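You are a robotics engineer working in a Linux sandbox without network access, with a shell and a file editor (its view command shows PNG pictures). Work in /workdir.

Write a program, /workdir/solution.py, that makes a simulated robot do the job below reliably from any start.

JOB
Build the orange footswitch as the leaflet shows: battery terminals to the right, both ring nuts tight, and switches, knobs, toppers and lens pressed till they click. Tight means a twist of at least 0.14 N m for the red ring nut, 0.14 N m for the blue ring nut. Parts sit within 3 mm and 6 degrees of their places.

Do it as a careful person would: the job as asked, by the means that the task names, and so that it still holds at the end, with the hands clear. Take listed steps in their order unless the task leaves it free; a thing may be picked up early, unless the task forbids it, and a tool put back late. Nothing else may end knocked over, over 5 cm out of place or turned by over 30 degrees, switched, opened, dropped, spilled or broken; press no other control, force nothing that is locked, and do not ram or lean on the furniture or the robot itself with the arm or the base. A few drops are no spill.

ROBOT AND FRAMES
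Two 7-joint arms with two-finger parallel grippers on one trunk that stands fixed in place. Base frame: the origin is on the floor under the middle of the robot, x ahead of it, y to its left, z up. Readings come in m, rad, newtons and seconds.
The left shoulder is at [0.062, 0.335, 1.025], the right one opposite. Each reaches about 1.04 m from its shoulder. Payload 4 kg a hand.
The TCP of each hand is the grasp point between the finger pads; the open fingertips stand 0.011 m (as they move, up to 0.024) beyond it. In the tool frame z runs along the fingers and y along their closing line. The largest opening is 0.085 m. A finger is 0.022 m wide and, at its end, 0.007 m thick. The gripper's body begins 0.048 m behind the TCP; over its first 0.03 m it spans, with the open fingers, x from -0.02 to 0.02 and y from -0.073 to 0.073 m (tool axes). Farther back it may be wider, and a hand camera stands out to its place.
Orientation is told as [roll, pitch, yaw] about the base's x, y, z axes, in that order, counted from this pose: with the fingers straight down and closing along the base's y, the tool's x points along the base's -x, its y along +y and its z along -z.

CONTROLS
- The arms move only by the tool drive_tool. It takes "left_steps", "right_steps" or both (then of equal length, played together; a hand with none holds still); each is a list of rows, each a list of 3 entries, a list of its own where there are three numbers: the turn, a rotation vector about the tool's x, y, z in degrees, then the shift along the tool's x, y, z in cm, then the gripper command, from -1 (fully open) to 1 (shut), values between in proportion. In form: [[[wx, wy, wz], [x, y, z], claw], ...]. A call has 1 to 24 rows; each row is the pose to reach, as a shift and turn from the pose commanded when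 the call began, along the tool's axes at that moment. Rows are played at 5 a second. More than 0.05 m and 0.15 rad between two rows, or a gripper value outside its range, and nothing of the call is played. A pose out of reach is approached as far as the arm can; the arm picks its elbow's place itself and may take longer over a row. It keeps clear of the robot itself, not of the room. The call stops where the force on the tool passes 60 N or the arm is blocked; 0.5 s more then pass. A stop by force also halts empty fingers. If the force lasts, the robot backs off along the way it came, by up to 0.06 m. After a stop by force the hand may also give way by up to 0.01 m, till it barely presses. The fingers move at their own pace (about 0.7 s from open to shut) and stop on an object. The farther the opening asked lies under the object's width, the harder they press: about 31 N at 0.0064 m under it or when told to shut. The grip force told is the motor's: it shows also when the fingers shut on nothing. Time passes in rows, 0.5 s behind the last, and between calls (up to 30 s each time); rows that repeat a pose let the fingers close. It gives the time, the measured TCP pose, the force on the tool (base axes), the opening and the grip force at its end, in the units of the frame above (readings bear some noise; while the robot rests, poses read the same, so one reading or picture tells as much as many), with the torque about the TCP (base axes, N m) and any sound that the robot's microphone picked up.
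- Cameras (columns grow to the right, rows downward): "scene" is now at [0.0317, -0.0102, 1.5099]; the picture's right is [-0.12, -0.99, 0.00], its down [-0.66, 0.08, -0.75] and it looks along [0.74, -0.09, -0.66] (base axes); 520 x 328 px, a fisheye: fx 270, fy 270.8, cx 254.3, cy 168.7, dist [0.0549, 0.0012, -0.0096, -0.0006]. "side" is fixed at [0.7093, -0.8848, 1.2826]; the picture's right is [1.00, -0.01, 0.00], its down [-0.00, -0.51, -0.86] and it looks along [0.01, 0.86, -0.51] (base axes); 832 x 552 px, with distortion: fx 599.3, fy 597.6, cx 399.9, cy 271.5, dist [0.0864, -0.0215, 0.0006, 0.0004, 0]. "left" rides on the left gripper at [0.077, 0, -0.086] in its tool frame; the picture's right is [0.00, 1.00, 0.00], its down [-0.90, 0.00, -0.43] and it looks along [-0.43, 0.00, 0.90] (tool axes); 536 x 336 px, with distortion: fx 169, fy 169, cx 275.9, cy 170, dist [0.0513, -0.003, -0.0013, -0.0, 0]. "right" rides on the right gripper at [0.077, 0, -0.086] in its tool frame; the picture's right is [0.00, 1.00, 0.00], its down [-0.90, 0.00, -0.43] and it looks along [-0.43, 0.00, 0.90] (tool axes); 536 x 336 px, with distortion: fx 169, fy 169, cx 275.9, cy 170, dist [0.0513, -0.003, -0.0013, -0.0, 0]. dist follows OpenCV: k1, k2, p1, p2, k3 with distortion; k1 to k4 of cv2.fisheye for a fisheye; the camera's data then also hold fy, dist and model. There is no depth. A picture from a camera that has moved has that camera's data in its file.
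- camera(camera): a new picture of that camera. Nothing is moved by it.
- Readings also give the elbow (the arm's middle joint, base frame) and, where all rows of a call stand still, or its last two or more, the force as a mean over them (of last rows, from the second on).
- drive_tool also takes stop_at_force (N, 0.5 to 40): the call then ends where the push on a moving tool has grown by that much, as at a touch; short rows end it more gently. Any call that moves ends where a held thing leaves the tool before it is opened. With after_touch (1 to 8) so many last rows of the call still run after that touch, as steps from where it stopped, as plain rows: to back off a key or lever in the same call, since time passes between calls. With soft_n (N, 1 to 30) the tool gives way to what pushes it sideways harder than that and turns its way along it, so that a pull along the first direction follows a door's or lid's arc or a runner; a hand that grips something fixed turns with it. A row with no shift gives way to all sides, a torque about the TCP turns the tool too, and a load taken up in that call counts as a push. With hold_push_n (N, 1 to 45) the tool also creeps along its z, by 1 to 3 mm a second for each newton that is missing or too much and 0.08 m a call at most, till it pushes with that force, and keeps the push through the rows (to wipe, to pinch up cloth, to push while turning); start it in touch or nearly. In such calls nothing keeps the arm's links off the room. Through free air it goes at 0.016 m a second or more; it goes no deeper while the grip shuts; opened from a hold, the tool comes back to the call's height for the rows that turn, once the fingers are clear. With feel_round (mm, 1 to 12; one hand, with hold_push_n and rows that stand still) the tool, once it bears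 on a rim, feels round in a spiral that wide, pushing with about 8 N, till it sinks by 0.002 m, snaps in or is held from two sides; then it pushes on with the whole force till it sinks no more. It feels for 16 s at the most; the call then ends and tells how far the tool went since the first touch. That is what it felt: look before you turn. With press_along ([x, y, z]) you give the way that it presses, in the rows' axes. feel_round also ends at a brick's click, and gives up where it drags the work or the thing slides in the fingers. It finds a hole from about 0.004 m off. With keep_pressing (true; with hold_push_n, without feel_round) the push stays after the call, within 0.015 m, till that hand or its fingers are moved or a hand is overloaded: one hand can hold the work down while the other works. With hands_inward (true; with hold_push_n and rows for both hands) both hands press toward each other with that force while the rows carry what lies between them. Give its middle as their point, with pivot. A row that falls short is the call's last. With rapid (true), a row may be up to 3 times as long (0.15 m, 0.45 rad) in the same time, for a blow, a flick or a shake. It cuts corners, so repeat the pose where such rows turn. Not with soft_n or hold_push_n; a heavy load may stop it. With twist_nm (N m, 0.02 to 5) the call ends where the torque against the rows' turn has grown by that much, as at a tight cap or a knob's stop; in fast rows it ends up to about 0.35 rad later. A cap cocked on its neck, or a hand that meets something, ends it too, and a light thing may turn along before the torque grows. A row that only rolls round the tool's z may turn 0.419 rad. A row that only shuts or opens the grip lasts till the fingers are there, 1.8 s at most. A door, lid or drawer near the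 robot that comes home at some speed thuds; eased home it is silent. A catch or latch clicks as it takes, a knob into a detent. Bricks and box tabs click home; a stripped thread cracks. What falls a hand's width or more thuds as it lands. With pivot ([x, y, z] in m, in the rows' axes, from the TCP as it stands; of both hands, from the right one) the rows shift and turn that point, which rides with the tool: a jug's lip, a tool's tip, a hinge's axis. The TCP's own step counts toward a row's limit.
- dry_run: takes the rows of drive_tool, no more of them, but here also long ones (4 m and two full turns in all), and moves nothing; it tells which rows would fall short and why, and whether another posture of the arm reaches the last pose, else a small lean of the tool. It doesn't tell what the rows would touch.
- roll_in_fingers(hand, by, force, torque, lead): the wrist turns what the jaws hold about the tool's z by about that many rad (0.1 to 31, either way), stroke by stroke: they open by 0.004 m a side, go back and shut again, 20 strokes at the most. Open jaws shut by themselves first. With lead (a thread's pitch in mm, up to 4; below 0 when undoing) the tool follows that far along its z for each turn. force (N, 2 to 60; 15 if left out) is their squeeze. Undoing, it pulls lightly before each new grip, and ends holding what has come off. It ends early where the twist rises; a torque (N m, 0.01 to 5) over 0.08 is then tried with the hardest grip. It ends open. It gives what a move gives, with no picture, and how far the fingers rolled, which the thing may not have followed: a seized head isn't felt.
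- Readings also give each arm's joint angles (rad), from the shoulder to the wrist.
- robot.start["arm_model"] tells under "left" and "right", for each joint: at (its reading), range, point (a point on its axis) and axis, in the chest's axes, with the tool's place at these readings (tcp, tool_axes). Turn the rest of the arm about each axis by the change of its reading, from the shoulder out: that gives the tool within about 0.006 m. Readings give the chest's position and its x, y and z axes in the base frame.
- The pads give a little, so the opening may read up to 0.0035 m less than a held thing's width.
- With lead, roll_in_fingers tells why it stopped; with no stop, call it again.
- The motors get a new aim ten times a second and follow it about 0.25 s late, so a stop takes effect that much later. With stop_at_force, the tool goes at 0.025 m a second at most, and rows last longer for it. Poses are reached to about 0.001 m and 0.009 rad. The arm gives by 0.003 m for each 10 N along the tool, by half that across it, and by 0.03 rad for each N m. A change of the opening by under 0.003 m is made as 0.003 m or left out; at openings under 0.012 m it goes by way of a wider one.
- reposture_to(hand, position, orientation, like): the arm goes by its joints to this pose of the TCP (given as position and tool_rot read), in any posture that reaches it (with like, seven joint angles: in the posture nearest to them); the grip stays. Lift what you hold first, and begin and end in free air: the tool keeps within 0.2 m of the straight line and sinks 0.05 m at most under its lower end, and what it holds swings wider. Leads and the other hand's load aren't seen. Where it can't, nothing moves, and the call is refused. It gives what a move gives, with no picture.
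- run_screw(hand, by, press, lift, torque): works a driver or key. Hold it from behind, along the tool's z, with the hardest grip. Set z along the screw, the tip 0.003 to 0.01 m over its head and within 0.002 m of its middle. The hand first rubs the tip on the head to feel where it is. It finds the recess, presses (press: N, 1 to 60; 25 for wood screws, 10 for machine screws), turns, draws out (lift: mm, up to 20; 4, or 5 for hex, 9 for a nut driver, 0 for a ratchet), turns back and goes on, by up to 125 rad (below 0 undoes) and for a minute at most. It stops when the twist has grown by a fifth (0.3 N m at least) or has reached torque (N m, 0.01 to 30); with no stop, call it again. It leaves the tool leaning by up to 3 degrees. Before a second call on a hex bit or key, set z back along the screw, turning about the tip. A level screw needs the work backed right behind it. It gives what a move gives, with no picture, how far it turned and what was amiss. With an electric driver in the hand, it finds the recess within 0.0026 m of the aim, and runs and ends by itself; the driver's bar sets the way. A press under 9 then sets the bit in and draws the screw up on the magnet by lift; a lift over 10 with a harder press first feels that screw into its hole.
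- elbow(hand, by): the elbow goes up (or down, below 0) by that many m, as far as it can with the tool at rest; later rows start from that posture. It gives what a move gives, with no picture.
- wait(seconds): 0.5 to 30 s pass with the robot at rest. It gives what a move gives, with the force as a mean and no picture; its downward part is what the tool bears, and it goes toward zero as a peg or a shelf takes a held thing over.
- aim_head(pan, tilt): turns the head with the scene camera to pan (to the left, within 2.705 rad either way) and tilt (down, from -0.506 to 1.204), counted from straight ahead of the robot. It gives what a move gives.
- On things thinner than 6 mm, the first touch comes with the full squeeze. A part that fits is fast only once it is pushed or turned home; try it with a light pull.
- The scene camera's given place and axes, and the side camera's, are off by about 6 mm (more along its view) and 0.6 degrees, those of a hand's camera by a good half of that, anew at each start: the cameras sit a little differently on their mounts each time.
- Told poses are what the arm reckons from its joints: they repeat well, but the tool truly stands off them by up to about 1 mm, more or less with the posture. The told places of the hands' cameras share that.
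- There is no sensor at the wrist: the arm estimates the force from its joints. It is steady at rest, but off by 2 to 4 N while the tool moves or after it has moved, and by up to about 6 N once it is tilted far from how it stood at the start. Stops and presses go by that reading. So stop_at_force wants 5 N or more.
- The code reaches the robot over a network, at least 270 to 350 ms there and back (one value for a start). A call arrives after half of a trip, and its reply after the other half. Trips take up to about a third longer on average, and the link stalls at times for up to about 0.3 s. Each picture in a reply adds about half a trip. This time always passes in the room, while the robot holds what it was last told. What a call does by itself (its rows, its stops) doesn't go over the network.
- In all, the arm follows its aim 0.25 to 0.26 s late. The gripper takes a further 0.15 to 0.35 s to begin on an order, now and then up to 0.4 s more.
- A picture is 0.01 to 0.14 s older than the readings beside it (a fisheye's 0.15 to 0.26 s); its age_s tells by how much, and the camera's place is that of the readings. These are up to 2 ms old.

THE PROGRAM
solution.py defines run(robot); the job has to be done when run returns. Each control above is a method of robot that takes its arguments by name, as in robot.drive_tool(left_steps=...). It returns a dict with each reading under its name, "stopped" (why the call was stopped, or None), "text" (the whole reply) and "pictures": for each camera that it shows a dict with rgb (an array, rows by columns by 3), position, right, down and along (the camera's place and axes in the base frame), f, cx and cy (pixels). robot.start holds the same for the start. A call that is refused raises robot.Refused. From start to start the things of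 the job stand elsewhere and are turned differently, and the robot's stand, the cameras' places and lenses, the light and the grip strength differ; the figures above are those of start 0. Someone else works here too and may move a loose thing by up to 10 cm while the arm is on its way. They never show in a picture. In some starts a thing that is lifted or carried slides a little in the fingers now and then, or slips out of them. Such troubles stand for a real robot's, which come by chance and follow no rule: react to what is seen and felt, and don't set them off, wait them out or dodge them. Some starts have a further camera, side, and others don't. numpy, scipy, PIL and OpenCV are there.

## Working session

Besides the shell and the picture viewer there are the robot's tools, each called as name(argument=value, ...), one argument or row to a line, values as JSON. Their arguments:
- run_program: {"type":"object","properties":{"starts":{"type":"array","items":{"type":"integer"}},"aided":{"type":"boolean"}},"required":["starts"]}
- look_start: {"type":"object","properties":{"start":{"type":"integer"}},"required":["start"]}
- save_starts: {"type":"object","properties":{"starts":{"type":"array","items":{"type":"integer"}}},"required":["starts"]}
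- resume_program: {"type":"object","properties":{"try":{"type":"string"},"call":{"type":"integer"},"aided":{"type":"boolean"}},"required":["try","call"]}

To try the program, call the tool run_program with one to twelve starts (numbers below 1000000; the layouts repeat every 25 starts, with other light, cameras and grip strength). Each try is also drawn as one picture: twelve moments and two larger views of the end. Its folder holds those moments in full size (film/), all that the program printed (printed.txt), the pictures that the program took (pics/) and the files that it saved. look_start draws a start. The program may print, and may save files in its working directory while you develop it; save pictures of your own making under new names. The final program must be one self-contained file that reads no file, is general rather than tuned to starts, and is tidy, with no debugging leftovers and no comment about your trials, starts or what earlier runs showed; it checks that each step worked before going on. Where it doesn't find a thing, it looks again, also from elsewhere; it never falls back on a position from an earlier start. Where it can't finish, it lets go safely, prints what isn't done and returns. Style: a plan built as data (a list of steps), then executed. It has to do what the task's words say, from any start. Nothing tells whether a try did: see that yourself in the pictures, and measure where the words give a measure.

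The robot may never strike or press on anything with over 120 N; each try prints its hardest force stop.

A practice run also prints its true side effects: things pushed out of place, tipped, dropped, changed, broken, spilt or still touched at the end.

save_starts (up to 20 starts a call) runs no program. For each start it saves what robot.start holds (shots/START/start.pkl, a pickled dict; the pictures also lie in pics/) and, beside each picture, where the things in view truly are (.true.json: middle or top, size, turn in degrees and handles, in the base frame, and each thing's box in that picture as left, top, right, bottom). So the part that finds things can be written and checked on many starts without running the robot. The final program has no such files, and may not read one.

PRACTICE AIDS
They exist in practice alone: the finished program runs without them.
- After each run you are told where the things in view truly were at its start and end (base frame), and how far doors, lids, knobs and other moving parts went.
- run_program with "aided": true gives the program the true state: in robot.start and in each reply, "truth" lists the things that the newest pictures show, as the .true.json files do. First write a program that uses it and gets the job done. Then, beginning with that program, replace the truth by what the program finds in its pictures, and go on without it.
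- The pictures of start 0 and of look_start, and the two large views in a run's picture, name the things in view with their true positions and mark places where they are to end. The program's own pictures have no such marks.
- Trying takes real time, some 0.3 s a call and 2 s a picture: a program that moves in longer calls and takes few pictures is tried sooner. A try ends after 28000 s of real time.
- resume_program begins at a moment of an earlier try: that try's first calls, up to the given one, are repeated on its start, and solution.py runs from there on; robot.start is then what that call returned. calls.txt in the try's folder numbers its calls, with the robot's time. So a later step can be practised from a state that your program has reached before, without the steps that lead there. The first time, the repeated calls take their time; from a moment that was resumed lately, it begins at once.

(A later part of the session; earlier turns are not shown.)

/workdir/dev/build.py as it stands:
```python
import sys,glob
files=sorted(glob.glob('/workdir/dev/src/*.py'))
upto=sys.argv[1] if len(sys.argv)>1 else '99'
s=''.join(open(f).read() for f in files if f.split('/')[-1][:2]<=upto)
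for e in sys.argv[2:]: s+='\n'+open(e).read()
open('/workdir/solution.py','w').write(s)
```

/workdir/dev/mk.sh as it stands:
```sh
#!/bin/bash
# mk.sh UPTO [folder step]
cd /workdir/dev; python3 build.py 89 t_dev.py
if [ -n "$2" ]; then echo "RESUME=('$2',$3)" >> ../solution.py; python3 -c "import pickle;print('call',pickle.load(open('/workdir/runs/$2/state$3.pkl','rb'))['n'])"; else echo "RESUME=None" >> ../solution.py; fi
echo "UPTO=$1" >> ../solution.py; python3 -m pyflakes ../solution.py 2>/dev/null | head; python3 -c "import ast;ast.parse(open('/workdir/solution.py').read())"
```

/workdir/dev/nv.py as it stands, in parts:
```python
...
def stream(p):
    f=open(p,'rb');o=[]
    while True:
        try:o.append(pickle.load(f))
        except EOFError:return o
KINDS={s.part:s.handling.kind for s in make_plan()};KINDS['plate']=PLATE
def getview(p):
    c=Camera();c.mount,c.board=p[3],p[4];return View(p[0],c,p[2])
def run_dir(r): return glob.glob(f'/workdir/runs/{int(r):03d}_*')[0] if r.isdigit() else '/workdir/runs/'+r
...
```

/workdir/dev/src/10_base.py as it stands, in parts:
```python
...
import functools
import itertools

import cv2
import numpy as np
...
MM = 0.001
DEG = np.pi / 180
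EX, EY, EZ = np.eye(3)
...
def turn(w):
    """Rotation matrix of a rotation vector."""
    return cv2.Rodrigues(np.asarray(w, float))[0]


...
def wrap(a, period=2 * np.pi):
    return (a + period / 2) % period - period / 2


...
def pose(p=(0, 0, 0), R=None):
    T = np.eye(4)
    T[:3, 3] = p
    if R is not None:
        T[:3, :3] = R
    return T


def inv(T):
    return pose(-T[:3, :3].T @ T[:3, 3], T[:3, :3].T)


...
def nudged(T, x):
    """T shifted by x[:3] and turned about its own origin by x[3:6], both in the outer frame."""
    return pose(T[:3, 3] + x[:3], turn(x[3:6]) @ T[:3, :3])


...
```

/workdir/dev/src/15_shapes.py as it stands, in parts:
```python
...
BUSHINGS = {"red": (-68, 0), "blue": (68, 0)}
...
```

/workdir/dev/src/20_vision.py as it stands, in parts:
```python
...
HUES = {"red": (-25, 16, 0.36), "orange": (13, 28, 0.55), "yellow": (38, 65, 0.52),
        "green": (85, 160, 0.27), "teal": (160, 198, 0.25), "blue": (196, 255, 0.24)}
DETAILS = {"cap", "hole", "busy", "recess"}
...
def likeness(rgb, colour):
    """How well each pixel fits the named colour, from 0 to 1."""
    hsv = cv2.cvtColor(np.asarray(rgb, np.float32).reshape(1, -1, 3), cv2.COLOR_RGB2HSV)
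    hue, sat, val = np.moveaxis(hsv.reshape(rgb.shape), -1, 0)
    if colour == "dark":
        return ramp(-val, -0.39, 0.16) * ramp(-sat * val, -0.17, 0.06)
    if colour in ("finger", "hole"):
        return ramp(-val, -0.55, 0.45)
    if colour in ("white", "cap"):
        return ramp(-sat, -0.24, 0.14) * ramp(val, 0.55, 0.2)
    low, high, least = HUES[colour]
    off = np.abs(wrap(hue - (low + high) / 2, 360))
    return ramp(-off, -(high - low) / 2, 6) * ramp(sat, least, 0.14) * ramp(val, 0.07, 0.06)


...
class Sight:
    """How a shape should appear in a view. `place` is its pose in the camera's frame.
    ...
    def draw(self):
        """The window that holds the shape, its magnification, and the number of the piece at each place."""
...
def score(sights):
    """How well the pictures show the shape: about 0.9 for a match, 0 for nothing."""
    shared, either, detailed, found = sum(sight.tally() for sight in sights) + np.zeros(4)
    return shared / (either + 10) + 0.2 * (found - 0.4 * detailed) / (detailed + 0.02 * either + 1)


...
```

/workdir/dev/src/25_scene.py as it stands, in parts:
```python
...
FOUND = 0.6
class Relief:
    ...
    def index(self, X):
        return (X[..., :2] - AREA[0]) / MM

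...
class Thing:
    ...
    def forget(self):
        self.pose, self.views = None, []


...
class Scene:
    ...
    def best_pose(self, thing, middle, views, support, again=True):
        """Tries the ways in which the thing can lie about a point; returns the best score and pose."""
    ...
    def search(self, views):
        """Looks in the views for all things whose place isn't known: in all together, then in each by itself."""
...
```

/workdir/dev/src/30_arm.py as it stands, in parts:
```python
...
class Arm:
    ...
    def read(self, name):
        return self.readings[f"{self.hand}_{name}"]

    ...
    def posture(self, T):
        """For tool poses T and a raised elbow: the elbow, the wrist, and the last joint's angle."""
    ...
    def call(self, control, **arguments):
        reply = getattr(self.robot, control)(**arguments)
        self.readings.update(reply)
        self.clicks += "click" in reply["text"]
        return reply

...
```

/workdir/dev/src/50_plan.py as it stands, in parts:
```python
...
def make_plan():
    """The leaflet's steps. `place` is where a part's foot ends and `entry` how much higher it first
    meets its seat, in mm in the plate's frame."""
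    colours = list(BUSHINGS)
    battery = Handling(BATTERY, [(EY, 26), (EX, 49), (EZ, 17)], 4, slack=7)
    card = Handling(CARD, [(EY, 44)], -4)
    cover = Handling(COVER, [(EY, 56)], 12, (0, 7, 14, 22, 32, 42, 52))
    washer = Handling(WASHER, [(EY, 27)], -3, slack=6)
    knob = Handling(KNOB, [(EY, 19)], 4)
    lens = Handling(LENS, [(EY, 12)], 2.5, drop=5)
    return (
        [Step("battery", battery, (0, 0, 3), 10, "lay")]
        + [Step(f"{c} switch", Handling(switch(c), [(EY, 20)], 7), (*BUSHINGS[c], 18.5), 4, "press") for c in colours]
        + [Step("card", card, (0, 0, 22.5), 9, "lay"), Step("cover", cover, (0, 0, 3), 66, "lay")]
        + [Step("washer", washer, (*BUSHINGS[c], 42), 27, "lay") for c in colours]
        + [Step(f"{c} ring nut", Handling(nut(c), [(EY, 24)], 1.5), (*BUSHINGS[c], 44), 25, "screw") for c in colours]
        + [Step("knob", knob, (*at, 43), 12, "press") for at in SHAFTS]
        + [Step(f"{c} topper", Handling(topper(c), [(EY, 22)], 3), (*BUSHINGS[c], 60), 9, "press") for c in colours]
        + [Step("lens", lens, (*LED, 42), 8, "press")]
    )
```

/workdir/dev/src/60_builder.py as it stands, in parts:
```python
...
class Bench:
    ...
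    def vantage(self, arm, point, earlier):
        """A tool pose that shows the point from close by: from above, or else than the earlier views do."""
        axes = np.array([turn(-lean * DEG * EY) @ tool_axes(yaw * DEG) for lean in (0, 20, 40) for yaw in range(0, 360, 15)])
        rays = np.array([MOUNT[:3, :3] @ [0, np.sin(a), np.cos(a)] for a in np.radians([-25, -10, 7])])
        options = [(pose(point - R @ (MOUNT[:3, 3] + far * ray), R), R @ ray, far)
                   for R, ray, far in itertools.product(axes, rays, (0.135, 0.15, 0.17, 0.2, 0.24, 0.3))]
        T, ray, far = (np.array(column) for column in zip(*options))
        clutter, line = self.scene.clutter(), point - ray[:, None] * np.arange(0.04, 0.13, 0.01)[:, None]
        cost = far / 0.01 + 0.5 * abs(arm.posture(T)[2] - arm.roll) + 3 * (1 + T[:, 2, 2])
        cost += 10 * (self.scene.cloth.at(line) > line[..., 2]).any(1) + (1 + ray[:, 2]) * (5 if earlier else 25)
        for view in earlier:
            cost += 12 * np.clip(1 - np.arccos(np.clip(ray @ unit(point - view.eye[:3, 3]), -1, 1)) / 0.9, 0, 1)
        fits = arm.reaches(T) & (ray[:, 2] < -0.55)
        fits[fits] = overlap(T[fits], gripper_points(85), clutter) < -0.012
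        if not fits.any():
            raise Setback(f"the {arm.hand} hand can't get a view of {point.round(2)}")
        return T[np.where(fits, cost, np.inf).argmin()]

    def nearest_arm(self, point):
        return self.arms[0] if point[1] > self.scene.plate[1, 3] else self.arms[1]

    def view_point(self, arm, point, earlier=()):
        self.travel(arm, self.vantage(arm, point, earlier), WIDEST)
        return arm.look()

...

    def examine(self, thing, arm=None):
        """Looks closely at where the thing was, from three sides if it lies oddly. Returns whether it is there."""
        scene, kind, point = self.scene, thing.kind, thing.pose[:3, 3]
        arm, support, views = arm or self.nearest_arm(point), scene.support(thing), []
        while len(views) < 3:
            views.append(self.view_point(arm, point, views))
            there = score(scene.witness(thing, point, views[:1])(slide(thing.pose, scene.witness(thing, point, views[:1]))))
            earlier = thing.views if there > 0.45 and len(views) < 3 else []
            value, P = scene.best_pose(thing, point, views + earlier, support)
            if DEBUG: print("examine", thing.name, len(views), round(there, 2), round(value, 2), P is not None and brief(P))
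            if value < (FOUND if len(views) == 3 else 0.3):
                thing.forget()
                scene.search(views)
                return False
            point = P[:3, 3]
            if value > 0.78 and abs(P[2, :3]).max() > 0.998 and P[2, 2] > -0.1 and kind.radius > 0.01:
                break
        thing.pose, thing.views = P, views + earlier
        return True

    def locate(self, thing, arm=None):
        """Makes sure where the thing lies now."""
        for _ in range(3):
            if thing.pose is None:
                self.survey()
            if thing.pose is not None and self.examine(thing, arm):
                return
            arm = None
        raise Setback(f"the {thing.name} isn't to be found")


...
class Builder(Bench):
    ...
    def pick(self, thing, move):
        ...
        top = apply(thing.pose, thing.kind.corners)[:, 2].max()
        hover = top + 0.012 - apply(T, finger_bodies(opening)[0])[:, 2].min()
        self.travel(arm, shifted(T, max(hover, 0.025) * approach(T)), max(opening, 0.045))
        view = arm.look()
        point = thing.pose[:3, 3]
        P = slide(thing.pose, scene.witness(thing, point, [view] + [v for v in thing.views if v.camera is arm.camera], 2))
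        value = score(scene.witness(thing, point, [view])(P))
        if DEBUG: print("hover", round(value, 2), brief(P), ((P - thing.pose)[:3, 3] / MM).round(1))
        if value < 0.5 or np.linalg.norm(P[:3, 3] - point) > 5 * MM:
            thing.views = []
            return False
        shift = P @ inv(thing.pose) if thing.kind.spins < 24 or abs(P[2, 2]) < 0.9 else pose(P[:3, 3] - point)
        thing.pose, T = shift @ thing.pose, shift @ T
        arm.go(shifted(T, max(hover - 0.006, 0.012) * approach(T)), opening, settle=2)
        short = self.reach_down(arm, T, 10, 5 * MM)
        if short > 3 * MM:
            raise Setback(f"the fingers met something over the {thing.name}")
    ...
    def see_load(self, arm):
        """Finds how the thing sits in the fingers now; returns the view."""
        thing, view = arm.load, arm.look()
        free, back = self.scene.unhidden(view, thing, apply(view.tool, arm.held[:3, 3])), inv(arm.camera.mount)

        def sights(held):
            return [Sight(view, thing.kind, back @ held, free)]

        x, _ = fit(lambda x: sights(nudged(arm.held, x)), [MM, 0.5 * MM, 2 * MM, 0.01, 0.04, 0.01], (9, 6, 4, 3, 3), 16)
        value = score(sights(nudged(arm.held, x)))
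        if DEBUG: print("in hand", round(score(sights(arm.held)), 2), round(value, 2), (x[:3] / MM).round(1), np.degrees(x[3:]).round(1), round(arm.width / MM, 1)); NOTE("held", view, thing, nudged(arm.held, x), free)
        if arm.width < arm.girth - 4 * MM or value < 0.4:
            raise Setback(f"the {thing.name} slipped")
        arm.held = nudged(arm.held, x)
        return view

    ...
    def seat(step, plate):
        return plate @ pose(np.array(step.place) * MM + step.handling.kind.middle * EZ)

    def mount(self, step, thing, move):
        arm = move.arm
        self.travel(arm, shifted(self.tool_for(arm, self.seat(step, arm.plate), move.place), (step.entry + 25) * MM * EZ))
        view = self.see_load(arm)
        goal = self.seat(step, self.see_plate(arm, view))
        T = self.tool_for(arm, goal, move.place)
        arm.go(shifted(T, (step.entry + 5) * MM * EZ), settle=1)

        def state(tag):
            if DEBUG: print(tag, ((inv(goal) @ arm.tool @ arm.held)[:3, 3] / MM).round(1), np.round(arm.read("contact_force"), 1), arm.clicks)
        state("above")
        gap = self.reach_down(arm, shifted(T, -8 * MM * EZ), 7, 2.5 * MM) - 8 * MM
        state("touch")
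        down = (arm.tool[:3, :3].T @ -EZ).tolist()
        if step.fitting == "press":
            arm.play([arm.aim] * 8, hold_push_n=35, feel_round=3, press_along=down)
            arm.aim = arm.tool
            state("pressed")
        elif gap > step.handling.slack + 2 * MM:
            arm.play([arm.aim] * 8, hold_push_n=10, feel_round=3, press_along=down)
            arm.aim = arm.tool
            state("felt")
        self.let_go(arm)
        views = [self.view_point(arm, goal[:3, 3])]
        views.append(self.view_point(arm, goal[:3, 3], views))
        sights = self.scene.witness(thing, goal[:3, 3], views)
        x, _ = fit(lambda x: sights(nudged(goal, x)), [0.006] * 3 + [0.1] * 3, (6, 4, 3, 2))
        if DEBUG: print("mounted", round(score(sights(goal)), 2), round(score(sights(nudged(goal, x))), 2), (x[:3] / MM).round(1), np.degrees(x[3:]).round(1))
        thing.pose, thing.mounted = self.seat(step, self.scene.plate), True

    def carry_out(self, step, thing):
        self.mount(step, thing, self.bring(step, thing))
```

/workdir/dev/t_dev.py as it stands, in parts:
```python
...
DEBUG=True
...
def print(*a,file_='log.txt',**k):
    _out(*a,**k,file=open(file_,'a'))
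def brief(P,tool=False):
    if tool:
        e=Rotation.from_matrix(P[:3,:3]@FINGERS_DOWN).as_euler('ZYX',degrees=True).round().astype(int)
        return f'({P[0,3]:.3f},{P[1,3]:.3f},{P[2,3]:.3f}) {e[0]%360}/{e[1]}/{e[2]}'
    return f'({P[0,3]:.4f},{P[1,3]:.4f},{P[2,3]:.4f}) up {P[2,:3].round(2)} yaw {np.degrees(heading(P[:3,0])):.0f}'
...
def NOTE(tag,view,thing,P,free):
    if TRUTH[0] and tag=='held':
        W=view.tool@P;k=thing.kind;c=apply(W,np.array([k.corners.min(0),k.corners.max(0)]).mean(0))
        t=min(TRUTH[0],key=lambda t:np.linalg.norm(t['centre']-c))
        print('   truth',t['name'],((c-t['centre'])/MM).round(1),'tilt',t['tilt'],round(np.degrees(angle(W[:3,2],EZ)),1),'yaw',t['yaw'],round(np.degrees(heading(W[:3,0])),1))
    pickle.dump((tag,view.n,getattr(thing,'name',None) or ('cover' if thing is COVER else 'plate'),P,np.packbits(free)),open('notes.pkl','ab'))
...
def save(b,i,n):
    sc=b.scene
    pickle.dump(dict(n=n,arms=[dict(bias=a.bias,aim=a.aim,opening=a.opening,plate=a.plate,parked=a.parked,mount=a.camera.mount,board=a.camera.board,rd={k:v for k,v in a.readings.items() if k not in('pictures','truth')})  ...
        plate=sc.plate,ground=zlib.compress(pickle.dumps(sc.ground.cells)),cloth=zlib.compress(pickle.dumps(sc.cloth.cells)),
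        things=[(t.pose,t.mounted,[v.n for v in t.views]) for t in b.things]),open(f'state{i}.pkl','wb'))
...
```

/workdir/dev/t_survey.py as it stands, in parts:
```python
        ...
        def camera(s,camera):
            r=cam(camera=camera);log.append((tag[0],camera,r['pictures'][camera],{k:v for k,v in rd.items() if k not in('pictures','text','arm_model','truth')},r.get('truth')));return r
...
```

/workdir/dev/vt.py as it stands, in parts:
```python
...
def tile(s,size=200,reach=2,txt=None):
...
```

```bash
cd /workdir/runs/011_start5; cat log.txt | head -14; cat replies.txt | tail -12| cut -c1-300; cd /workdir/dev; python3 nv.py 11 all
```

```text
===== 1 red switch call 62 clock 128.9
examine red switch 1 0.96 1.0 (0.6996,0.2909,0.7697) up [ 0.98  0.   -0.18] yaw 138
examine red switch 2 0.96 0.97 (0.6985,0.2920,0.7687) up [ 1. -0.  0.] yaw -24
plan cost 7.1 20.6
move left (0.690,0.299,0.786) 318/-24/0 (0.764,0.155,0.780) 113/66/0 False
hover 1.03 (0.6984,0.2920,0.7687) up [ 1. -0.  0.] yaw -24 [-0.1 -0.   0. ]
in hand 0.39 0.38 [ 0.2 -0.   0.5] [-0.   0.1  0. ] 20.8
   truth red stomp switch [0.3 0.5 1.8] tilt 0 0.2 yaw 113.0 112.6
Traceback (most recent call last):
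  File "solution.py", line 1552, in run
    b.carry_out(plan[i],things[i])
    ~~~~~~~~~~~^^^^^^^^^^^^^^^^^^^
  File "solution.py", line 1474, in carry_out
    self.mount(step, thing, self.bring(step, thing))
70  left_steps=18 |t 150.7 [0.6903, 0.2999, 0.8163] [-0.002, -0.418, -0.726] [-0.7, 0.8, -0.1] [-0.18, -0.21, -0.15] 0.0445 0.0
  view 16 left (0.691,0.300,0.816) 318/-24/0
72  left_steps=3 |t 152.8 [0.6898, 0.2994, 0.8105] [-0.001, -0.419, -0.719] [0.1, 0.4, 0.4] [-0.12, -0.1, -0.12] 0.0315 0.1
73  left_steps=5 stop_at_force=10 |t 154.6 [0.6897, 0.2997, 0.7862] [-0.001, -0.417, -0.719] [-0.4, 0.5, 1.2] [-0.03, -0.14, 0.03] 0.0315 0.0
74  left_steps=1 |t 156.2 [0.6895, 0.2991, 0.7868] [0.0, -0.419, -0.719] [-0.2, 0.5, 1.6] [0.0, -0.12, 0.02] 0.0208 26.8
75  left_steps=2 |t 157.6 [0.6896, 0.2991, 0.8064] [-0.002, -0.417, -0.719] [-0.3, 0.9, -0.4] [-0.23, -0.2, -0.26] 0.0208 27.0
76  left_steps=22 |t 163.0 [0.7437, 0.1937, 0.8442] [0.836, 0.525, -3.107] [-0.1, 0.3, 1.5] [0.04, -0.04, -0.16] 0.0208 26.4
77  left_steps=12 |t 166.3 [0.7628, 0.1552, 0.8048] [0.012, 1.154, 1.977] [-0.3, 0.8, 2.3] [0.15, -0.14, -0.28] 0.0208 26.2
78 elbow hand=left by=0.2 |t 170.0 [0.7632, 0.1554, 0.8046] [0.012, 1.154, 1.976] [-0.7, 0.6, 1.5] [0.0, -0.3, -0.34] 0.0208 26.6 left hand out of reach, approached as far as the arm can: row 1
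79  left_steps=1 |t 171.1 [0.7631, 0.1554, 0.8045] [-0.009, 1.154, 1.958] [-0.9, 0.3, 1.7] [0.13, -0.21, -0.14] 0.0208 26.9
  view 17 left (0.763,0.155,0.804) 112/66/0
```

```bash
cd /workdir/dev; sed -i 's/ - 4 \* MM or value < 0.4:/ - 4 * MM:/' src/60_builder.py; ./mk.sh 7 010_start5 1
```

```text
call 62
```

resume_program(
  try="010_start5",
  call=62,
  aided=true,
)

```text
start 5: the program ran to its end; ended at 293 s after 75 calls; force stops 0; side effects: none; picture: runs/012_start5/film.png
truly, at the start (base frame, m): green battery middle [0.786, 0.255, 0.765], turned -90.0 degrees; nylon washer middle [0.786, -0.29, 0.766], turned -90.0 degrees; nylon washer middle [0.786, -0.37, 0.766], turned -90.0 degrees; circuit card middle [0.681, 0.11, 0.781], turned -90.0 degrees; orange cover middle [0.608, 0.106, 0.776], turned -93.0 degrees; red stomp switch middle [0.689, 0.3, 0.767], turned 90.0 degrees; red ring nut middle [0.703, -0.268, 0.761], turned 169.0 degrees; red switch topper middle [0.55, -0.24, 0.763], turned -31.0 degrees; blue stomp switch middle [0.617, 0.245, 0.767], turned 45.0 degrees; blue ring nut middle [0.712, -0.319, 0.761], turned 158.0 degrees; blue switch topper middle [0.581, -0.337, 0.763], turned 173.0 degrees; fluted knob middle [0.802, -0.422, 0.766], turned 119.0 degrees; fluted knob middle [0.741, -0.46, 0.766], turned -90.0 degrees; fluted knob middle [0.722, -0.412, 0.766], turned 19.0 degrees; yellow lens middle [0.644, -0.43, 0.763], turned 44.0 degrees; footswitch plate middle [0.696, -0.1, 0.772], turned -90.0 degrees
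truly, at the end (base frame, m): green battery middle [0.696, -0.1, 0.769], turned -90.0 degrees; nylon washer middle [0.786, -0.29, 0.766], turned -90.0 degrees; nylon washer middle [0.786, -0.37, 0.766], turned -90.0 degrees; circuit card middle [0.681, 0.11, 0.781], turned -90.0 degrees; orange cover middle [0.608, 0.106, 0.776], turned -93.0 degrees; red stomp switch middle [0.77, 0.138, 0.782], turned 112.0 degrees; red ring nut middle [0.703, -0.268, 0.761], turned 169.0 degrees; red switch topper middle [0.55, -0.24, 0.763], turned -31.0 degrees; blue stomp switch middle [0.617, 0.245, 0.767], turned 45.0 degrees; blue ring nut middle [0.712, -0.319, 0.761], turned 158.0 degrees; blue switch topper middle [0.581, -0.337, 0.763], turned 173.0 degrees; fluted knob middle [0.802, -0.422, 0.766], turned 119.0 degrees; fluted knob middle [0.741, -0.46, 0.766], turned -90.0 degrees; fluted knob middle [0.722, -0.412, 0.766], turned 19.0 degrees; yellow lens middle [0.644, -0.43, 0.763], turned 44.0 degrees; folded teal t-shirt middle [0.707, -0.683, 0.774], turned -89.0 degrees
File "solution.py", line 1474, in carry_out
    self.mount(step, thing, self.bring(step, thing))
                            ~~~~~~~~~~^^^^^^^^^^^^^
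  File "solution.py", line 1428, in bring
    self.locate(thing, arm)
    ~~~~~~~~~~~^^^^^^^^^^^^
  File "solution.py", line 1306, in locate
    raise Setback(f"the {thing.name} isn't to be found")
<run_path>.Setback: the red switch isn't to be found
```

```bash
cd /workdir/runs/012_start5; cat log.txt
```

```text
===== 1 red switch call 62 clock 128.9
examine red switch 1 0.95 0.99 (0.6998,0.2906,0.7700) up [ 0.98  0.01 -0.18] yaw 141
examine red switch 2 0.95 0.97 (0.6986,0.2919,0.7687) up [ 1. -0.  0.] yaw 0
plan cost 7.1 20.6
move left (0.690,0.299,0.786) 319/-24/0 (0.764,0.155,0.780) 113/66/0 False
hover 1.02 (0.6984,0.2918,0.7687) up [ 1. -0.  0.] yaw 0 [-0.2 -0.   0. ]
in hand 0.45 0.48 [-0.3  0.  -0.7] [ 0.  1. -0.] 21.3
   truth red stomp switch [-0.8  1.   3. ] tilt 1 0.9 yaw 113.0 112.6
  call 81 stopped in row 10 (left hand): TOUCH; the commanded pose now lies on the row's line, as fa
examine red switch 1 0.01 0.0 False
examine red switch 1 0.01 0.0 False
examine red switch 1 0.01 0.0 False
Traceback (most recent call last):
  File "solution.py", line 1552, in run
    b.carry_out(plan[i],things[i])
    ~~~~~~~~~~~^^^^^^^^^^^^^^^^^^^
  File "solution.py", line 1474, in carry_out
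    self.mount(step, thing, self.bring(step, thing))
                            ~~~~~~~~~~^^^^^^^^^^^^^
  File "solution.py", line 1428, in bring
    self.locate(thing, arm)
    ~~~~~~~~~~~^^^^^^^^^^^^
  File "solution.py", line 1306, in locate
    raise Setback(f"the {thing.name} isn't to be found")
<run_path>.Setback: the red switch isn't to be found
```

```bash
cd /workdir/dev; python3 - <<'E'
p='src/60_builder.py';s=open(p).read()
s=s.replace("+ (1 + ray[:, 2]) * (5 if earlier else 25)","+ 12 * abs(np.arccos(-ray[:, 2]) - 0.55)")
s=s.replace('''"""A tool pose that shows the point from close by: from above, or else than the earlier views do."""''','''"""A tool pose that shows the point closely and at a slant, from another side than the earlier views."""''')
s=s.replace("np.radians([-25, -10, 7])","np.radians([-20, -5, 7])")
s=s.replace("cost = far / 0.01 + 0.5 * abs(arm.posture(T)[2] - arm.roll) + 3 * (1 + T[:, 2, 2])","cost = far / 0.01 + 0.5 * abs(arm.posture(T)[2] - arm.roll) + 12 * (1 + T[:, 2, 2])")
s=s.replace("-1, 1)) / 0.9, 0, 1)","-1, 1)) / 0.75, 0, 1)")
old=s[s.index("    def examine("):s.index("    def locate(")]
s=s.replace(old,'''    def examine(self, thing, arm=None):
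        """Looks closely at where the thing was, from a third side too if it lies oddly. Returns whether it is there."""
        scene, point = self.scene, thing.pose[:3, 3]
        arm, support, views = arm or self.nearest_arm(point), scene.support(thing), []
        for count in (2, 3):
            while len(views) < count:
                views.append(self.view_point(arm, point, views))
            value, P = scene.best_pose(thing, point, views, support)
            if DEBUG: print("examine", thing.name, len(views), round(value, 2), P is not None and brief(P))
            if value < 0.3:
                break
            point = P[:3, 3]
            if value > 0.78 and P[2, 2] > -0.1 and abs(P[2, :3]).max() > 0.998:
                break
        if value > FOUND:
            thing.pose, thing.views = P, views
        else:
            thing.forget()
            scene.search(views)
        return value > FOUND

''')
open(p,'w').write(s)
E
./mk.sh 7 010_start5 1
```

```text
call 62
```

resume_program(
  try="010_start5",
  call=62,
  aided=true,
)

```text
start 5: the program ran to its end; ended at 457 s after 153 calls; force stops 0; side effects: none; picture: runs/013_start5/film.png
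truly, at the start (base frame, m): green battery middle [0.786, 0.255, 0.765], turned -90.0 degrees; nylon washer middle [0.786, -0.29, 0.766], turned -90.0 degrees; nylon washer middle [0.786, -0.37, 0.766], turned -90.0 degrees; circuit card middle [0.681, 0.11, 0.781], turned -90.0 degrees; orange cover middle [0.608, 0.106, 0.776], turned -93.0 degrees; red stomp switch middle [0.689, 0.3, 0.767], turned 90.0 degrees; red ring nut middle [0.703, -0.268, 0.761], turned 169.0 degrees; red switch topper middle [0.55, -0.24, 0.763], turned -31.0 degrees; blue stomp switch middle [0.617, 0.245, 0.767], turned 45.0 degrees; blue ring nut middle [0.712, -0.319, 0.761], turned 158.0 degrees; blue switch topper middle [0.581, -0.337, 0.763], turned 173.0 degrees; fluted knob middle [0.802, -0.422, 0.766], turned 119.0 degrees; fluted knob middle [0.741, -0.46, 0.766], turned -90.0 degrees; fluted knob middle [0.722, -0.412, 0.766], turned 19.0 degrees; yellow lens middle [0.644, -0.43, 0.763], turned 44.0 degrees; footswitch plate middle [0.696, -0.1, 0.772], turned -90.0 degrees
truly, at the end (base frame, m): green battery middle [0.696, -0.1, 0.769], turned -90.0 degrees; nylon washer middle [0.786, -0.29, 0.766], turned -90.0 degrees; nylon washer middle [0.786, -0.37, 0.766], turned -90.0 degrees; circuit card middle [0.681, 0.11, 0.781], turned -90.0 degrees; orange cover middle [0.608, 0.106, 0.776], turned -93.0 degrees; red stomp switch middle [0.695, -0.032, 0.798], turned 90.0 degrees; red ring nut middle [0.703, -0.268, 0.761], turned 169.0 degrees; red switch topper middle [0.55, -0.24, 0.763], turned -31.0 degrees; blue stomp switch middle [0.598, -0.02, 0.782], turned -157.0 degrees; blue ring nut middle [0.712, -0.319, 0.761], turned 158.0 degrees; blue switch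 topper middle [0.581, -0.337, 0.763], turned 173.0 degrees; fluted knob middle [0.802, -0.422, 0.766], turned 119.0 degrees; fluted knob middle [0.741, -0.46, 0.766], turned -90.0 degrees; fluted knob middle [0.722, -0.412, 0.766], turned 19.0 degrees; yellow lens middle [0.644, -0.43, 0.763], turned 44.0 degrees; folded teal t-shirt middle [0.707, -0.683, 0.774], turned -89.0 degrees
ile "solution.py", line 1475, in carry_out
    self.mount(step, thing, self.bring(step, thing))
                            ~~~~~~~~~~^^^^^^^^^^^^^
  File "solution.py", line 1429, in bring
    self.locate(thing, arm)
    ~~~~~~~~~~~^^^^^^^^^^^^
  File "solution.py", line 1307, in locate
    raise Setback(f"the {thing.name} isn't to be found")
<run_path>.Setback: the blue switch isn't to be found
```

```bash
cd /workdir/runs/013_start5; cat log.txt | cut -c1-200; grep -i -E "hold_push|click|sound" replies.txt | cut -c1-700
```

```text
===== 1 red switch call 62 clock 128.9
examine red switch 2 1.0 (0.6985,0.2919,0.7687) up [ 1. -0.  0.] yaw -24
plan cost 7.1 20.6
move left (0.690,0.299,0.786) 319/-24/0 (0.764,0.155,0.780) 113/66/0 False
hover 1.02 (0.6985,0.2919,0.7687) up [ 1. -0.  0.] yaw -24 [-0.  0.  0.]
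in hand 0.35 0.35 [0.2 0.  0.5] [-0.   0.1  0. ] 20.8
   truth red stomp switch [-0.1  0.4  2.1] tilt 1 0.3 yaw 112.0 112.6
  call 81 stopped in row 10 (left hand): TOUCH; the commanded pose now lies on the row's line, as fa
examine red switch 2 0.83 (0.7706,0.1382,0.7687) up [-0.  0.  1.] yaw 112
plan cost 0.2 1.2
move left (0.770,0.141,0.791) 112/7/0 (0.696,-0.030,0.809) 90/7/0 True
hover 0.85 (0.7706,0.1382,0.7687) up [-0.  0.  1.] yaw 112 [-0. -0.  0.]
in hand 0.07 0.07 [0. 0. 0.] [0. 0. 0.] 20.8
   truth red stomp switch [0.4 0.1 1.9] tilt 0 0.3 yaw 90.0 89.8
plate [0.1 0.3 0. ] -0.01
above [-0.1 -0.3  7.5] [-1.2  2.  -0.8] 0
  call 99 stopped in row 7 (left hand): TOUCH; the commanded pose now lies on the row's line, as far
touch [-0.1 -0.  -0.3] [-0.6  2.2 -0.5] 0
  call 100 stopped in row 8 (left hand): it sank and bears again, or is held from two sides; the comm
pressed [-0.2 -1.3 -1.8] [ 0.9  0.2 -0.1] 0
mounted 0.03 0.03 [0. 0. 0.] [0. 0. 0.]
===== 2 blue switch call 111 clock 238.6
examine blue switch 2 0.94 (0.6076,0.2364,0.7687) up [1. 0. 0.] yaw -137
plan cost 1.7 19.1
move left (0.617,0.245,0.786) 223/-30/0 (0.581,-0.028,0.782) 203/60/0 False
hover 0.91 (0.6076,0.2364,0.7687) up [1. 0. 0.] yaw -137 [0. 0. 0.]
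in hand 0.77 0.81 [0.3 0.  0.9] [-0.  -0.1  0. ] 20.8
   truth blue stomp switch [-0.6 -0.4  1.2] tilt 0 0.3 yaw -157.0 -157.6
  call 129 stopped in row 10 (left hand): TOUCH; the commanded pose now lies on the row's line, as fa
examine blue switch 2 0.73 (0.5989,-0.0203,0.7687) up [-0.  0.  1.] yaw 24
examine blue switch 3 0.62 (0.5987,-0.0204,0.7687) up [-0.  0.  1.] yaw 23
plan cost 0.3 0.2
move right (0.599,-0.020,0.790) 293/0/0 (0.696,-0.169,0.808) 180/0/0 True
hover 0.19 (0.5990,-0.0225,0.7687) up [-0.  0.  1.] yaw 22 [ 0.3 -2.1  0. ]
examine blue switch 2 0.83 (0.5988,-0.0225,0.7687) up [-0.  0.  1.] yaw 23
plan cost 0.4 0.3
move right (0.599,-0.022,0.790) 113/0/0 (0.696,-0.169,0.808) 90/0/0 True
hover 0.4 (0.5988,-0.0225,0.7687) up [-0.  0.  1.] yaw 23 [0. 0. 0.]
examine blue switch 2 0.36 (0.5981,-0.0212,0.7687) up [-0.  0.  1.] yaw 22
examine blue switch 3 0.49 (0.5986,-0.0213,0.7687) up [-0.  0.  1.] yaw 22
Traceback (most recent call last):
  File "solution.py", line 1553, in run
    b.carry_out(plan[i],things[i])
    ~~~~~~~~~~~^^^^^^^^^^^^^^^^^^^
  File "solution.py", line 1475, in carry_out
    self.mount(step, thing, self.bring(step, thing))
                            ~~~~~~~~~~^^^^^^^^^^^^^
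  File "solution.py", line 1429, in bring
    self.locate(thing, arm)
    ~~~~~~~~~~~^^^^^^^^^^^^
  File "solution.py", line 1307, in locate
    raise Setback(f"the {thing.name} isn't to be found")
<run_path>.Setback: the blue switch isn't to be found

100  left_steps=8 hold_push_n=35 feel_round=3 press_along=[-0.12, 0.002, 0.993] |t 218.1 [0.6945, -0.0292, 0.8068] [-0.032, 0.126, 1.568] [0.9, 0.2, -0.1] [-0.32, 0.18, -0.2] 0.0213 26.8 the left tool went since the first touch: [-0.0018, 0.0003, -0.0014] heard: snap stopped in row 8 (left hand): it sank and bears again, or is held from two sides; the commanded pose is now the measured one
```

```bash
cd /workdir/dev; grep view ../runs/013_start5/replies.txt | tr -d '\n' | cut -c1-1500; cat > q.py <<'E'
from nv import *
d=run_dir('13');P=stream(d+'/views.pkl');ims=[]
for n,name,T in [(n,'blue switch',pose([.5988,-.0215,.7687],turn(23*DEG*EZ))) for n in range(30,39)]+[(n,'red switch',pose([.696,-.032,.7595+.016+.01],turn(90*DEG*EZ))) for n in(24,25)]+[(n,'red switch',pose([.7706,.1382,.7687],turn(112*DEG*EZ))) for n in(19,20,21,22)]:
    v=getview(P[n]);s=Sight(v,KINDS[name],inv(v.eye)@T,v.free)
    ims.append(tile(s,240,txt=f'{n} {P[n][1]} {score([s]):.2f}'))
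Image.fromarray(np.vstack([np.hstack(ims[i:i+5]) for i in range(0,15,5)])).save('a.png')
E
python3 q.py
```

```text
  view 14 left (0.699,0.296,0.797) 90/0/0  view 15 left (0.697,0.287,0.796) 240/0/0  view 16 left (0.691,0.299,0.817) 318/-24/0  view 17 left (0.764,0.155,0.804) 113/66/0  view 18 left (0.764,0.168,0.809) 76/-5/-19  view 19 left (0.744,0.154,0.809) 150/0/0  view 20 left (0.769,0.141,0.845) 112/7/0  view 21 left (0.695,-0.029,0.837) 90/7/0  view 22 left (0.686,-0.028,0.812) 104/5/-20  view 23 left (0.686,-0.037,0.812) 256/5/19  view 24 left (0.607,0.232,0.797) 270/0/0  view 25 left (0.605,0.241,0.796) 120/0/0  view 26 left (0.616,0.245,0.816) 223/-30/0  view 27 left (0.581,-0.027,0.807) 202/60/0  view 28 left (0.600,-0.026,0.796) 285/0/0  view 29 left (0.599,-0.016,0.796) 90/0/0  view 30 left (0.612,-0.020,0.826) 180/0/0  view 31 right (0.598,-0.021,0.844) 293/0/0  view 32 right (0.600,-0.025,0.796) 285/0/0  view 33 right (0.599,-0.016,0.820) 7/0/0  view 34 right (0.598,-0.022,0.844) 114/0/0  view 35 right (0.599,-0.018,0.796) 90/0/0  view 36 right (0.596,-0.027,0.796) 240/0/0  view 37 right (0.599,-0.047,0.812) 299/-10/17  view 38 right (0.694,-0.156,0.825) 255/0/0  view 39 right (0.760,-0.298,0.876) 270/0/0  view 40 right (0.621,-0.389,0.877) 270/0/0  view 41 right (0.755,-0.476,0.877) 270/0/0  view 42 right (0.641,-0.569,0.878) 270/0/0  view 43 left (0.686,-0.046,0.824) 104/5/-19  view 44 left (0.734,0.106,0.877) 90/0/0  view 45 left (0.621,0.187,0.877) 90/0/0  view 46 left (0.761,0.277,0.877) 90/0/0  view 47 left (0.641,0.367,0.877) 90/0/0  view 48 left (0.689,-0.022,0.839
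```

View /workdir/dev/a.png

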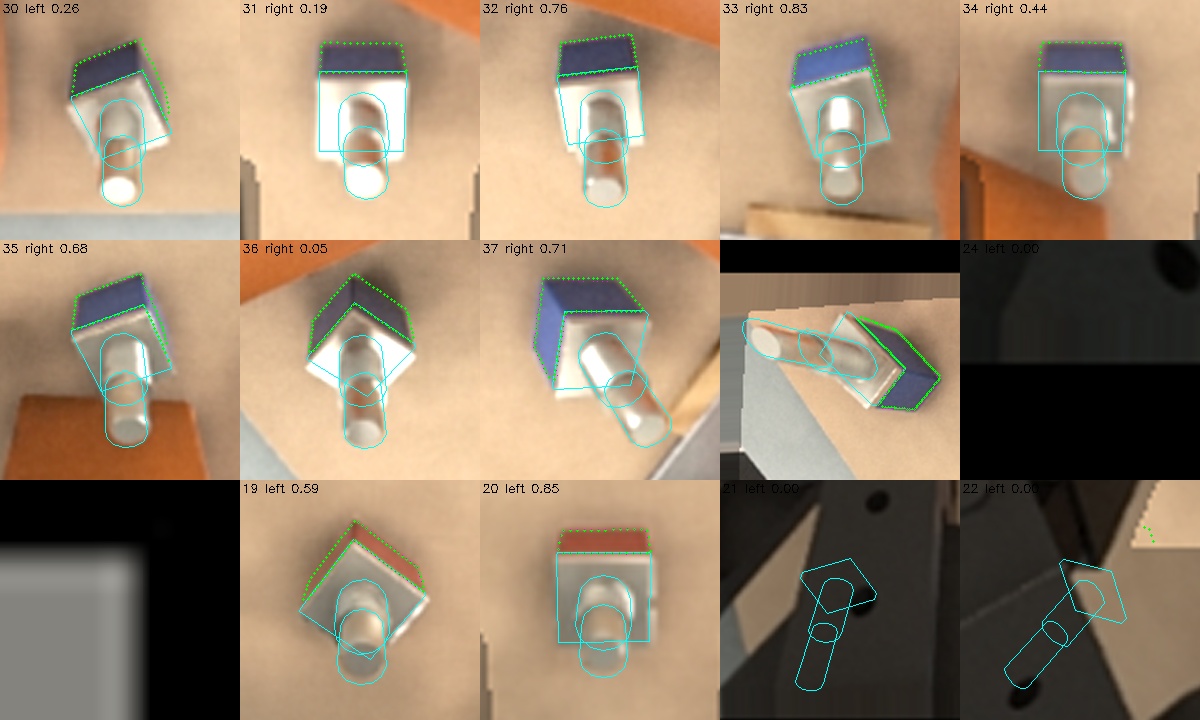

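```bash
cd /workdir/dev; cat > q.py <<'E'
from nv import *
d=run_dir('13');P=stream(d+'/views.pkl')
def st(v,s,n):
    w,z,l=s.draw();m=cv2.erode((l==1).astype(np.uint8),np.ones((2*z+1,)*2))[::z,::z]>0
    px=v.rgb[w][m&s.free[w]]
    if len(px)<3: return
    h=cv2.cvtColor(px[None],cv2.COLOR_RGB2HSV)[0];h[:,0]=wrap(h[:,0]-100,360)+100 if 'red'==s.kind.colour else h[:,0]
    print(n,s.kind.colour,len(px),np.percentile(h,[15,50,85],axis=0).T.round(2).tolist(), v.camera.board)
for n,name,T in [(n,'blue switch',pose([.5988,-.0215,.7687],turn(23*DEG*EZ))) for n in range(28,38)]+[(n,'red switch',pose([.7706,.1382,.7687],turn(112*DEG*EZ))) for n in(18,19,20)]:
    v=getview(P[n]);st(v,Sight(v,KINDS[name],inv(v.eye)@T,v.free),n)
for tag,n,name,T,free in stream(d+'/notes.pkl'):
    if tag=='held': v=getview(P[n]);st(v,Sight(v,KINDS[name],inv(v.camera.mount)@T,v.free),n)
E
python3 q.py | sed -E 's/([0-9]\.[0-9]{2})[0-9]+/\1/g'; python3 nv.py 13 c 17 21 22 23 27 20
```

```text
28 blue 204 [[238.63, 242.7, 251.39], [0.28, 0.31, 0.33], [0.26, 0.28, 0.29]] [0.57 0.46 0.34]
29 blue 192 [[234.72, 237.49, 256.39], [0.22, 0.29, 0.32], [0.3, 0.36, 0.39]] [0.65 0.53 0.4 ]
30 blue 114 [[243.29, 248.84, 259.37], [0.21, 0.24, 0.27], [0.23, 0.25, 0.28]] [0.56 0.45 0.33]
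31 blue 68 [[250.93, 256.9, 265.95], [0.2, 0.23, 0.25], [0.27, 0.29, 0.31]] [0.64 0.52 0.4 ]
32 blue 201 [[237.9, 241.52, 246.21], [0.28, 0.31, 0.33], [0.26, 0.28, 0.3]] [0.65 0.54 0.41]
33 blue 116 [[224.8, 225.75, 229.75], [0.41, 0.53, 0.54], [0.55, 0.6, 0.63]] [0.73 0.61 0.47]
34 blue 75 [[235.69, 240.79, 253.09], [0.23, 0.28, 0.3], [0.33, 0.36, 0.38]] [0.71 0.59 0.46]
35 blue 189 [[231.57, 234.91, 244.09], [0.26, 0.32, 0.35], [0.3, 0.35, 0.38]] [0.74 0.61 0.48]
36 blue 198 [[293.71, 314.66, 339.77], [0.12, 0.14, 0.17], [0.22, 0.26, 0.31]] [0.66 0.54 0.42]
37 blue 277 [[229.27, 243.18, 257.23], [0.24, 0.28, 0.44], [0.26, 0.3, 0.69]] [0.68 0.56 0.43]
18 red 193 [[6.6, 7.17, 7.92], [0.76, 0.77, 0.78], [0.69, 0.77, 0.85]] [0.5 0.4 0.3]
19 red 53 [[12.4, 13.07, 14.35], [0.62, 0.64, 0.65], [0.5, 0.65, 0.67]] [0.61 0.49 0.37]
20 red 49 [[11.76, 12.43, 13.15], [0.7, 0.7, 0.71], [0.53, 0.56, 0.56]] [0.65 0.52 0.39]
17 red 172 [[15.42, 17.21, 19.27], [0.67, 0.69, 0.72], [0.22, 0.24, 0.28]] [0.64 0.52 0.39]
21 red 162 [[4.59, 4.68, 5.64], [0.78, 0.79, 0.8], [0.68, 0.69, 0.7]] [0.67 0.55 0.41]
27 blue 112 [[234.07, 237.72, 244.0], [0.29, 0.32, 0.37], [0.34, 0.38, 0.44]] [0.61 0.5  0.37]
```

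View /workdir/dev/a.png

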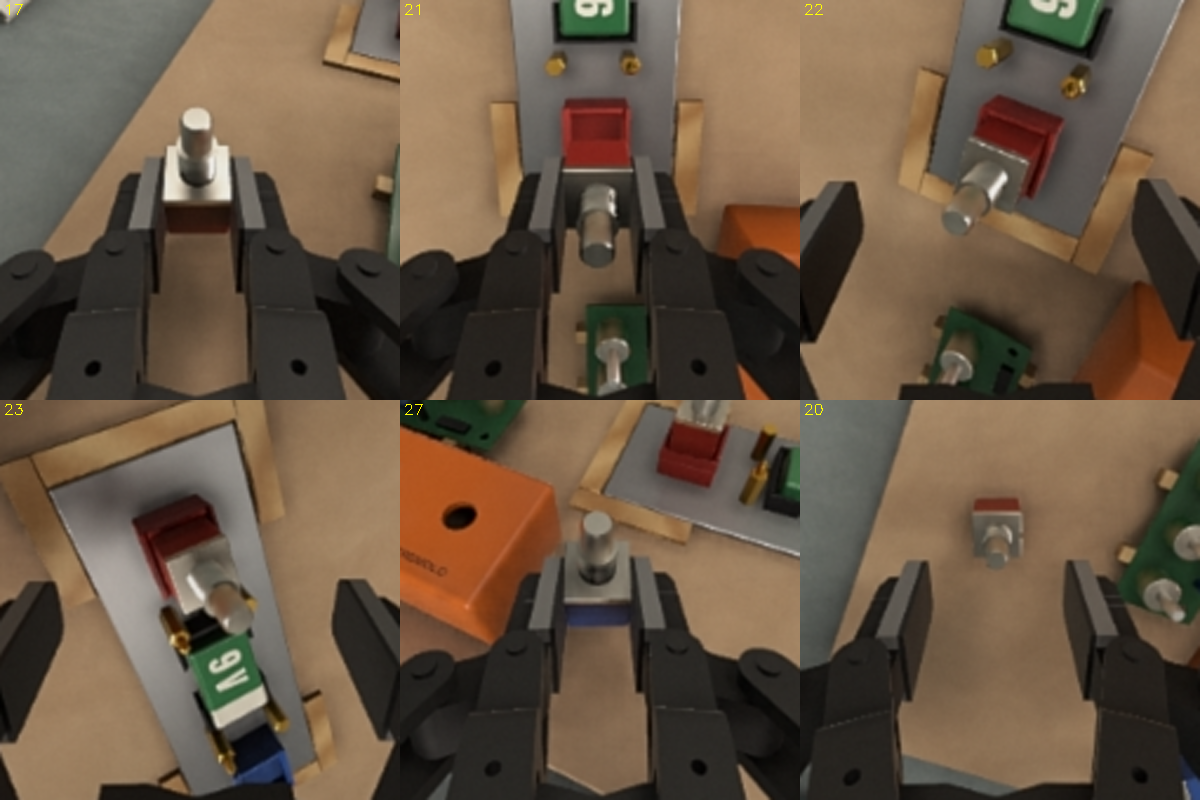

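```bash
cd /workdir/dev; python3 - <<'E'
p='src/20_vision.py';s=open(p).read()
s=s.replace('''"blue": (196, 255, 0.24)}''','''"blue": (196, 325, 0.24)}''')
s=s.replace('''    off = np.abs(wrap(hue - (low + high) / 2, 360))
''','''    # Shaded sides take on the board's tint: blue turns a dull purple, red turns brown.
    if colour == "blue":
        least = np.interp(hue, (235, 260), (least, 0.11))
    if colour == "red":
        high, least = np.interp(val, (0.3, 0.5), (21, high)), np.interp(wrap(hue, 360), (14, 19), (least, 0.58))
    off = np.abs(wrap(hue - (low + high) / 2, 360))
''')
open(p,'w').write(s)
p='src/30_arm.py';s=open(p).read()
s=s.replace('''        self.clicks += "click" in reply["text"]
''','''        self.clicks += bool(re.search("heard:.*(click|snap)", reply["text"]))
''')
open(p,'w').write(s)
p='src/10_base.py';s=open(p).read()
s=s.replace("import itertools\n","import itertools\nimport re\n")
open(p,'w').write(s)
p='src/50_plan.py';s=open(p).read()
s=s.replace("(*BUSHINGS[c], 18.5), 4,","(*BUSHINGS[c], 16.5), 6,")
open(p,'w').write(s)
p='src/60_builder.py';s=open(p).read()
s=s.replace("(step.entry + 25) * MM * EZ","(step.entry + min(45, 90 - step.entry)) * MM * EZ")
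s=s.replace("if value < 0.5 or np.linalg","if value < 0.3 or np.linalg")
s=s.replace('''        views = [self.view_point(arm, goal[:3, 3])]
''','''        thing.pose, thing.mounted = self.seat(step, self.scene.plate), True
        if "switch" in step.part: return
        views = [self.view_point(arm, goal[:3, 3])]
''').replace('''np.degrees(x[3:]).round(1))
        thing.pose, thing.mounted = self.seat(step, self.scene.plate), True
''','''np.degrees(x[3:]).round(1)); [NOTE("mounted", q.view, thing, nudged(goal, x), q.free) for q in sights(goal)]
''')
open(p,'w').write(s)
E
cat > q.py <<'E'
from nv import *
d=run_dir('13');P=stream(d+'/views.pkl')
for n,name,T in [(n,'blue switch',pose([.5988,-.0204-.002*(n>30),.7687],turn(23*DEG*EZ))) for n in range(28,38)]+[(n,'red switch',pose([.7706,.1382,.7687],turn(112*DEG*EZ))) for n in(18,19,20)]:
    v=getview(P[n]);print(n,round(score([Sight(v,KINDS[name],inv(v.eye)@T,v.free)]),2),end='; ')
for tag,n,name,T,free in stream(d+'/notes.pkl'):
    if tag=='held': v=getview(P[n]);print(n,round(score([Sight(v,KINDS[name],inv(v.camera.mount)@T,v.free)]),2))
E
python3 q.py; sed -n 1,40p det1.py; ./mk.sh 7 013_start5 2
```

```text
28 0.9; 29 0.91; 30 0.64; 31 0.84; 32 0.95; 33 0.88; 34 0.64; 35 0.77; 36 0.34; 37 0.97; 18 0.93; 19 0.58; 20 0.85; 17 0.95
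21 0.48
27 0.98
from ds import *
import vt
def things():
    L=[Thing('green battery',BATTERY),Thing('circuit card',CARD),Thing('orange cover',COVER),Thing('yellow lens',LENS)]
    for c in BUSHINGS: L+=[Thing(c+' stomp switch',switch(c)),Thing(c+' ring nut',nut(c)),Thing(c+' switch topper',topper(c))]
    return L+[Thing('nylon washer',WASHER) for _ in range(2)]+[Thing('fluted knob',KNOB) for _ in range(3)]
def setup(s):
    V,cams,T=load(s);Ps=[]
    for h in HANDS:
        vs=[v for v in V if v.tag=='plate' and v.hand==h];P=find_plate(vs[1])
        if P is None: V=[v for v in V if v.hand!=h];continue
        cams[h].mount,P,sh=calibrate(vs,P);Ps.append(P)
    P=Ps[0].copy();P[:3,3]=np.mean([p[:3,3] for p in Ps],0)
    return Scene(P,things()),V,T
def report(t,T):
    if t.pose is None: return f'{t.name}: MISSING',True
    size=np.array([t.kind.corners.min(0),t.kind.corners.max(0)]);c=apply(t.pose,size.mean(0))
    q=min([q for q in T if q['name']==t.name],key=lambda q:np.linalg.norm(c-q['centre']))
    e=(c-q['centre'])*1e3;tilt=angle(t.pose[:3,2],EZ)/DEG
    dy=wrap(heading(t.pose[:3,0])/DEG-q['yaw'],360/t.kind.spins) if t.kind.spins<24 and q['tilt']<45 else 0
    bad=np.linalg.norm(e)>2.5 or abs(tilt-q['tilt'])>4 or abs(dy)>3
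    return f"{t.name}: e{e.round(1)} tilt {tilt:.0f}/{q['tilt']} dyaw {dy:.1f}",bad
if __name__=='__main__':
  vt.DEBUG='d' in sys.argv
  for s in [int(a) for a in sys.argv[1:] if a.isdigit()] or STARTS:
    sc,V,T=setup(s);t0=time.time()
    vs=[v for v in V if v.tag in('plate','survey')]
    sc.find_cloth(vs);sc.search(vs)
    print('---',s,round(time.time()-t0,1),'s')
    for t in sc.things:
        r,bad=report(t,T)
        if bad or 'a' in sys.argv: print('  ',r)
    mont([tile(q,130,txt=t.name) for t in sc.things if t.pose is not None for q in sc.witness(t,t.pose[:3,3],vs)(t.pose)[:3]],'m0.png',9,1)
call 111
```

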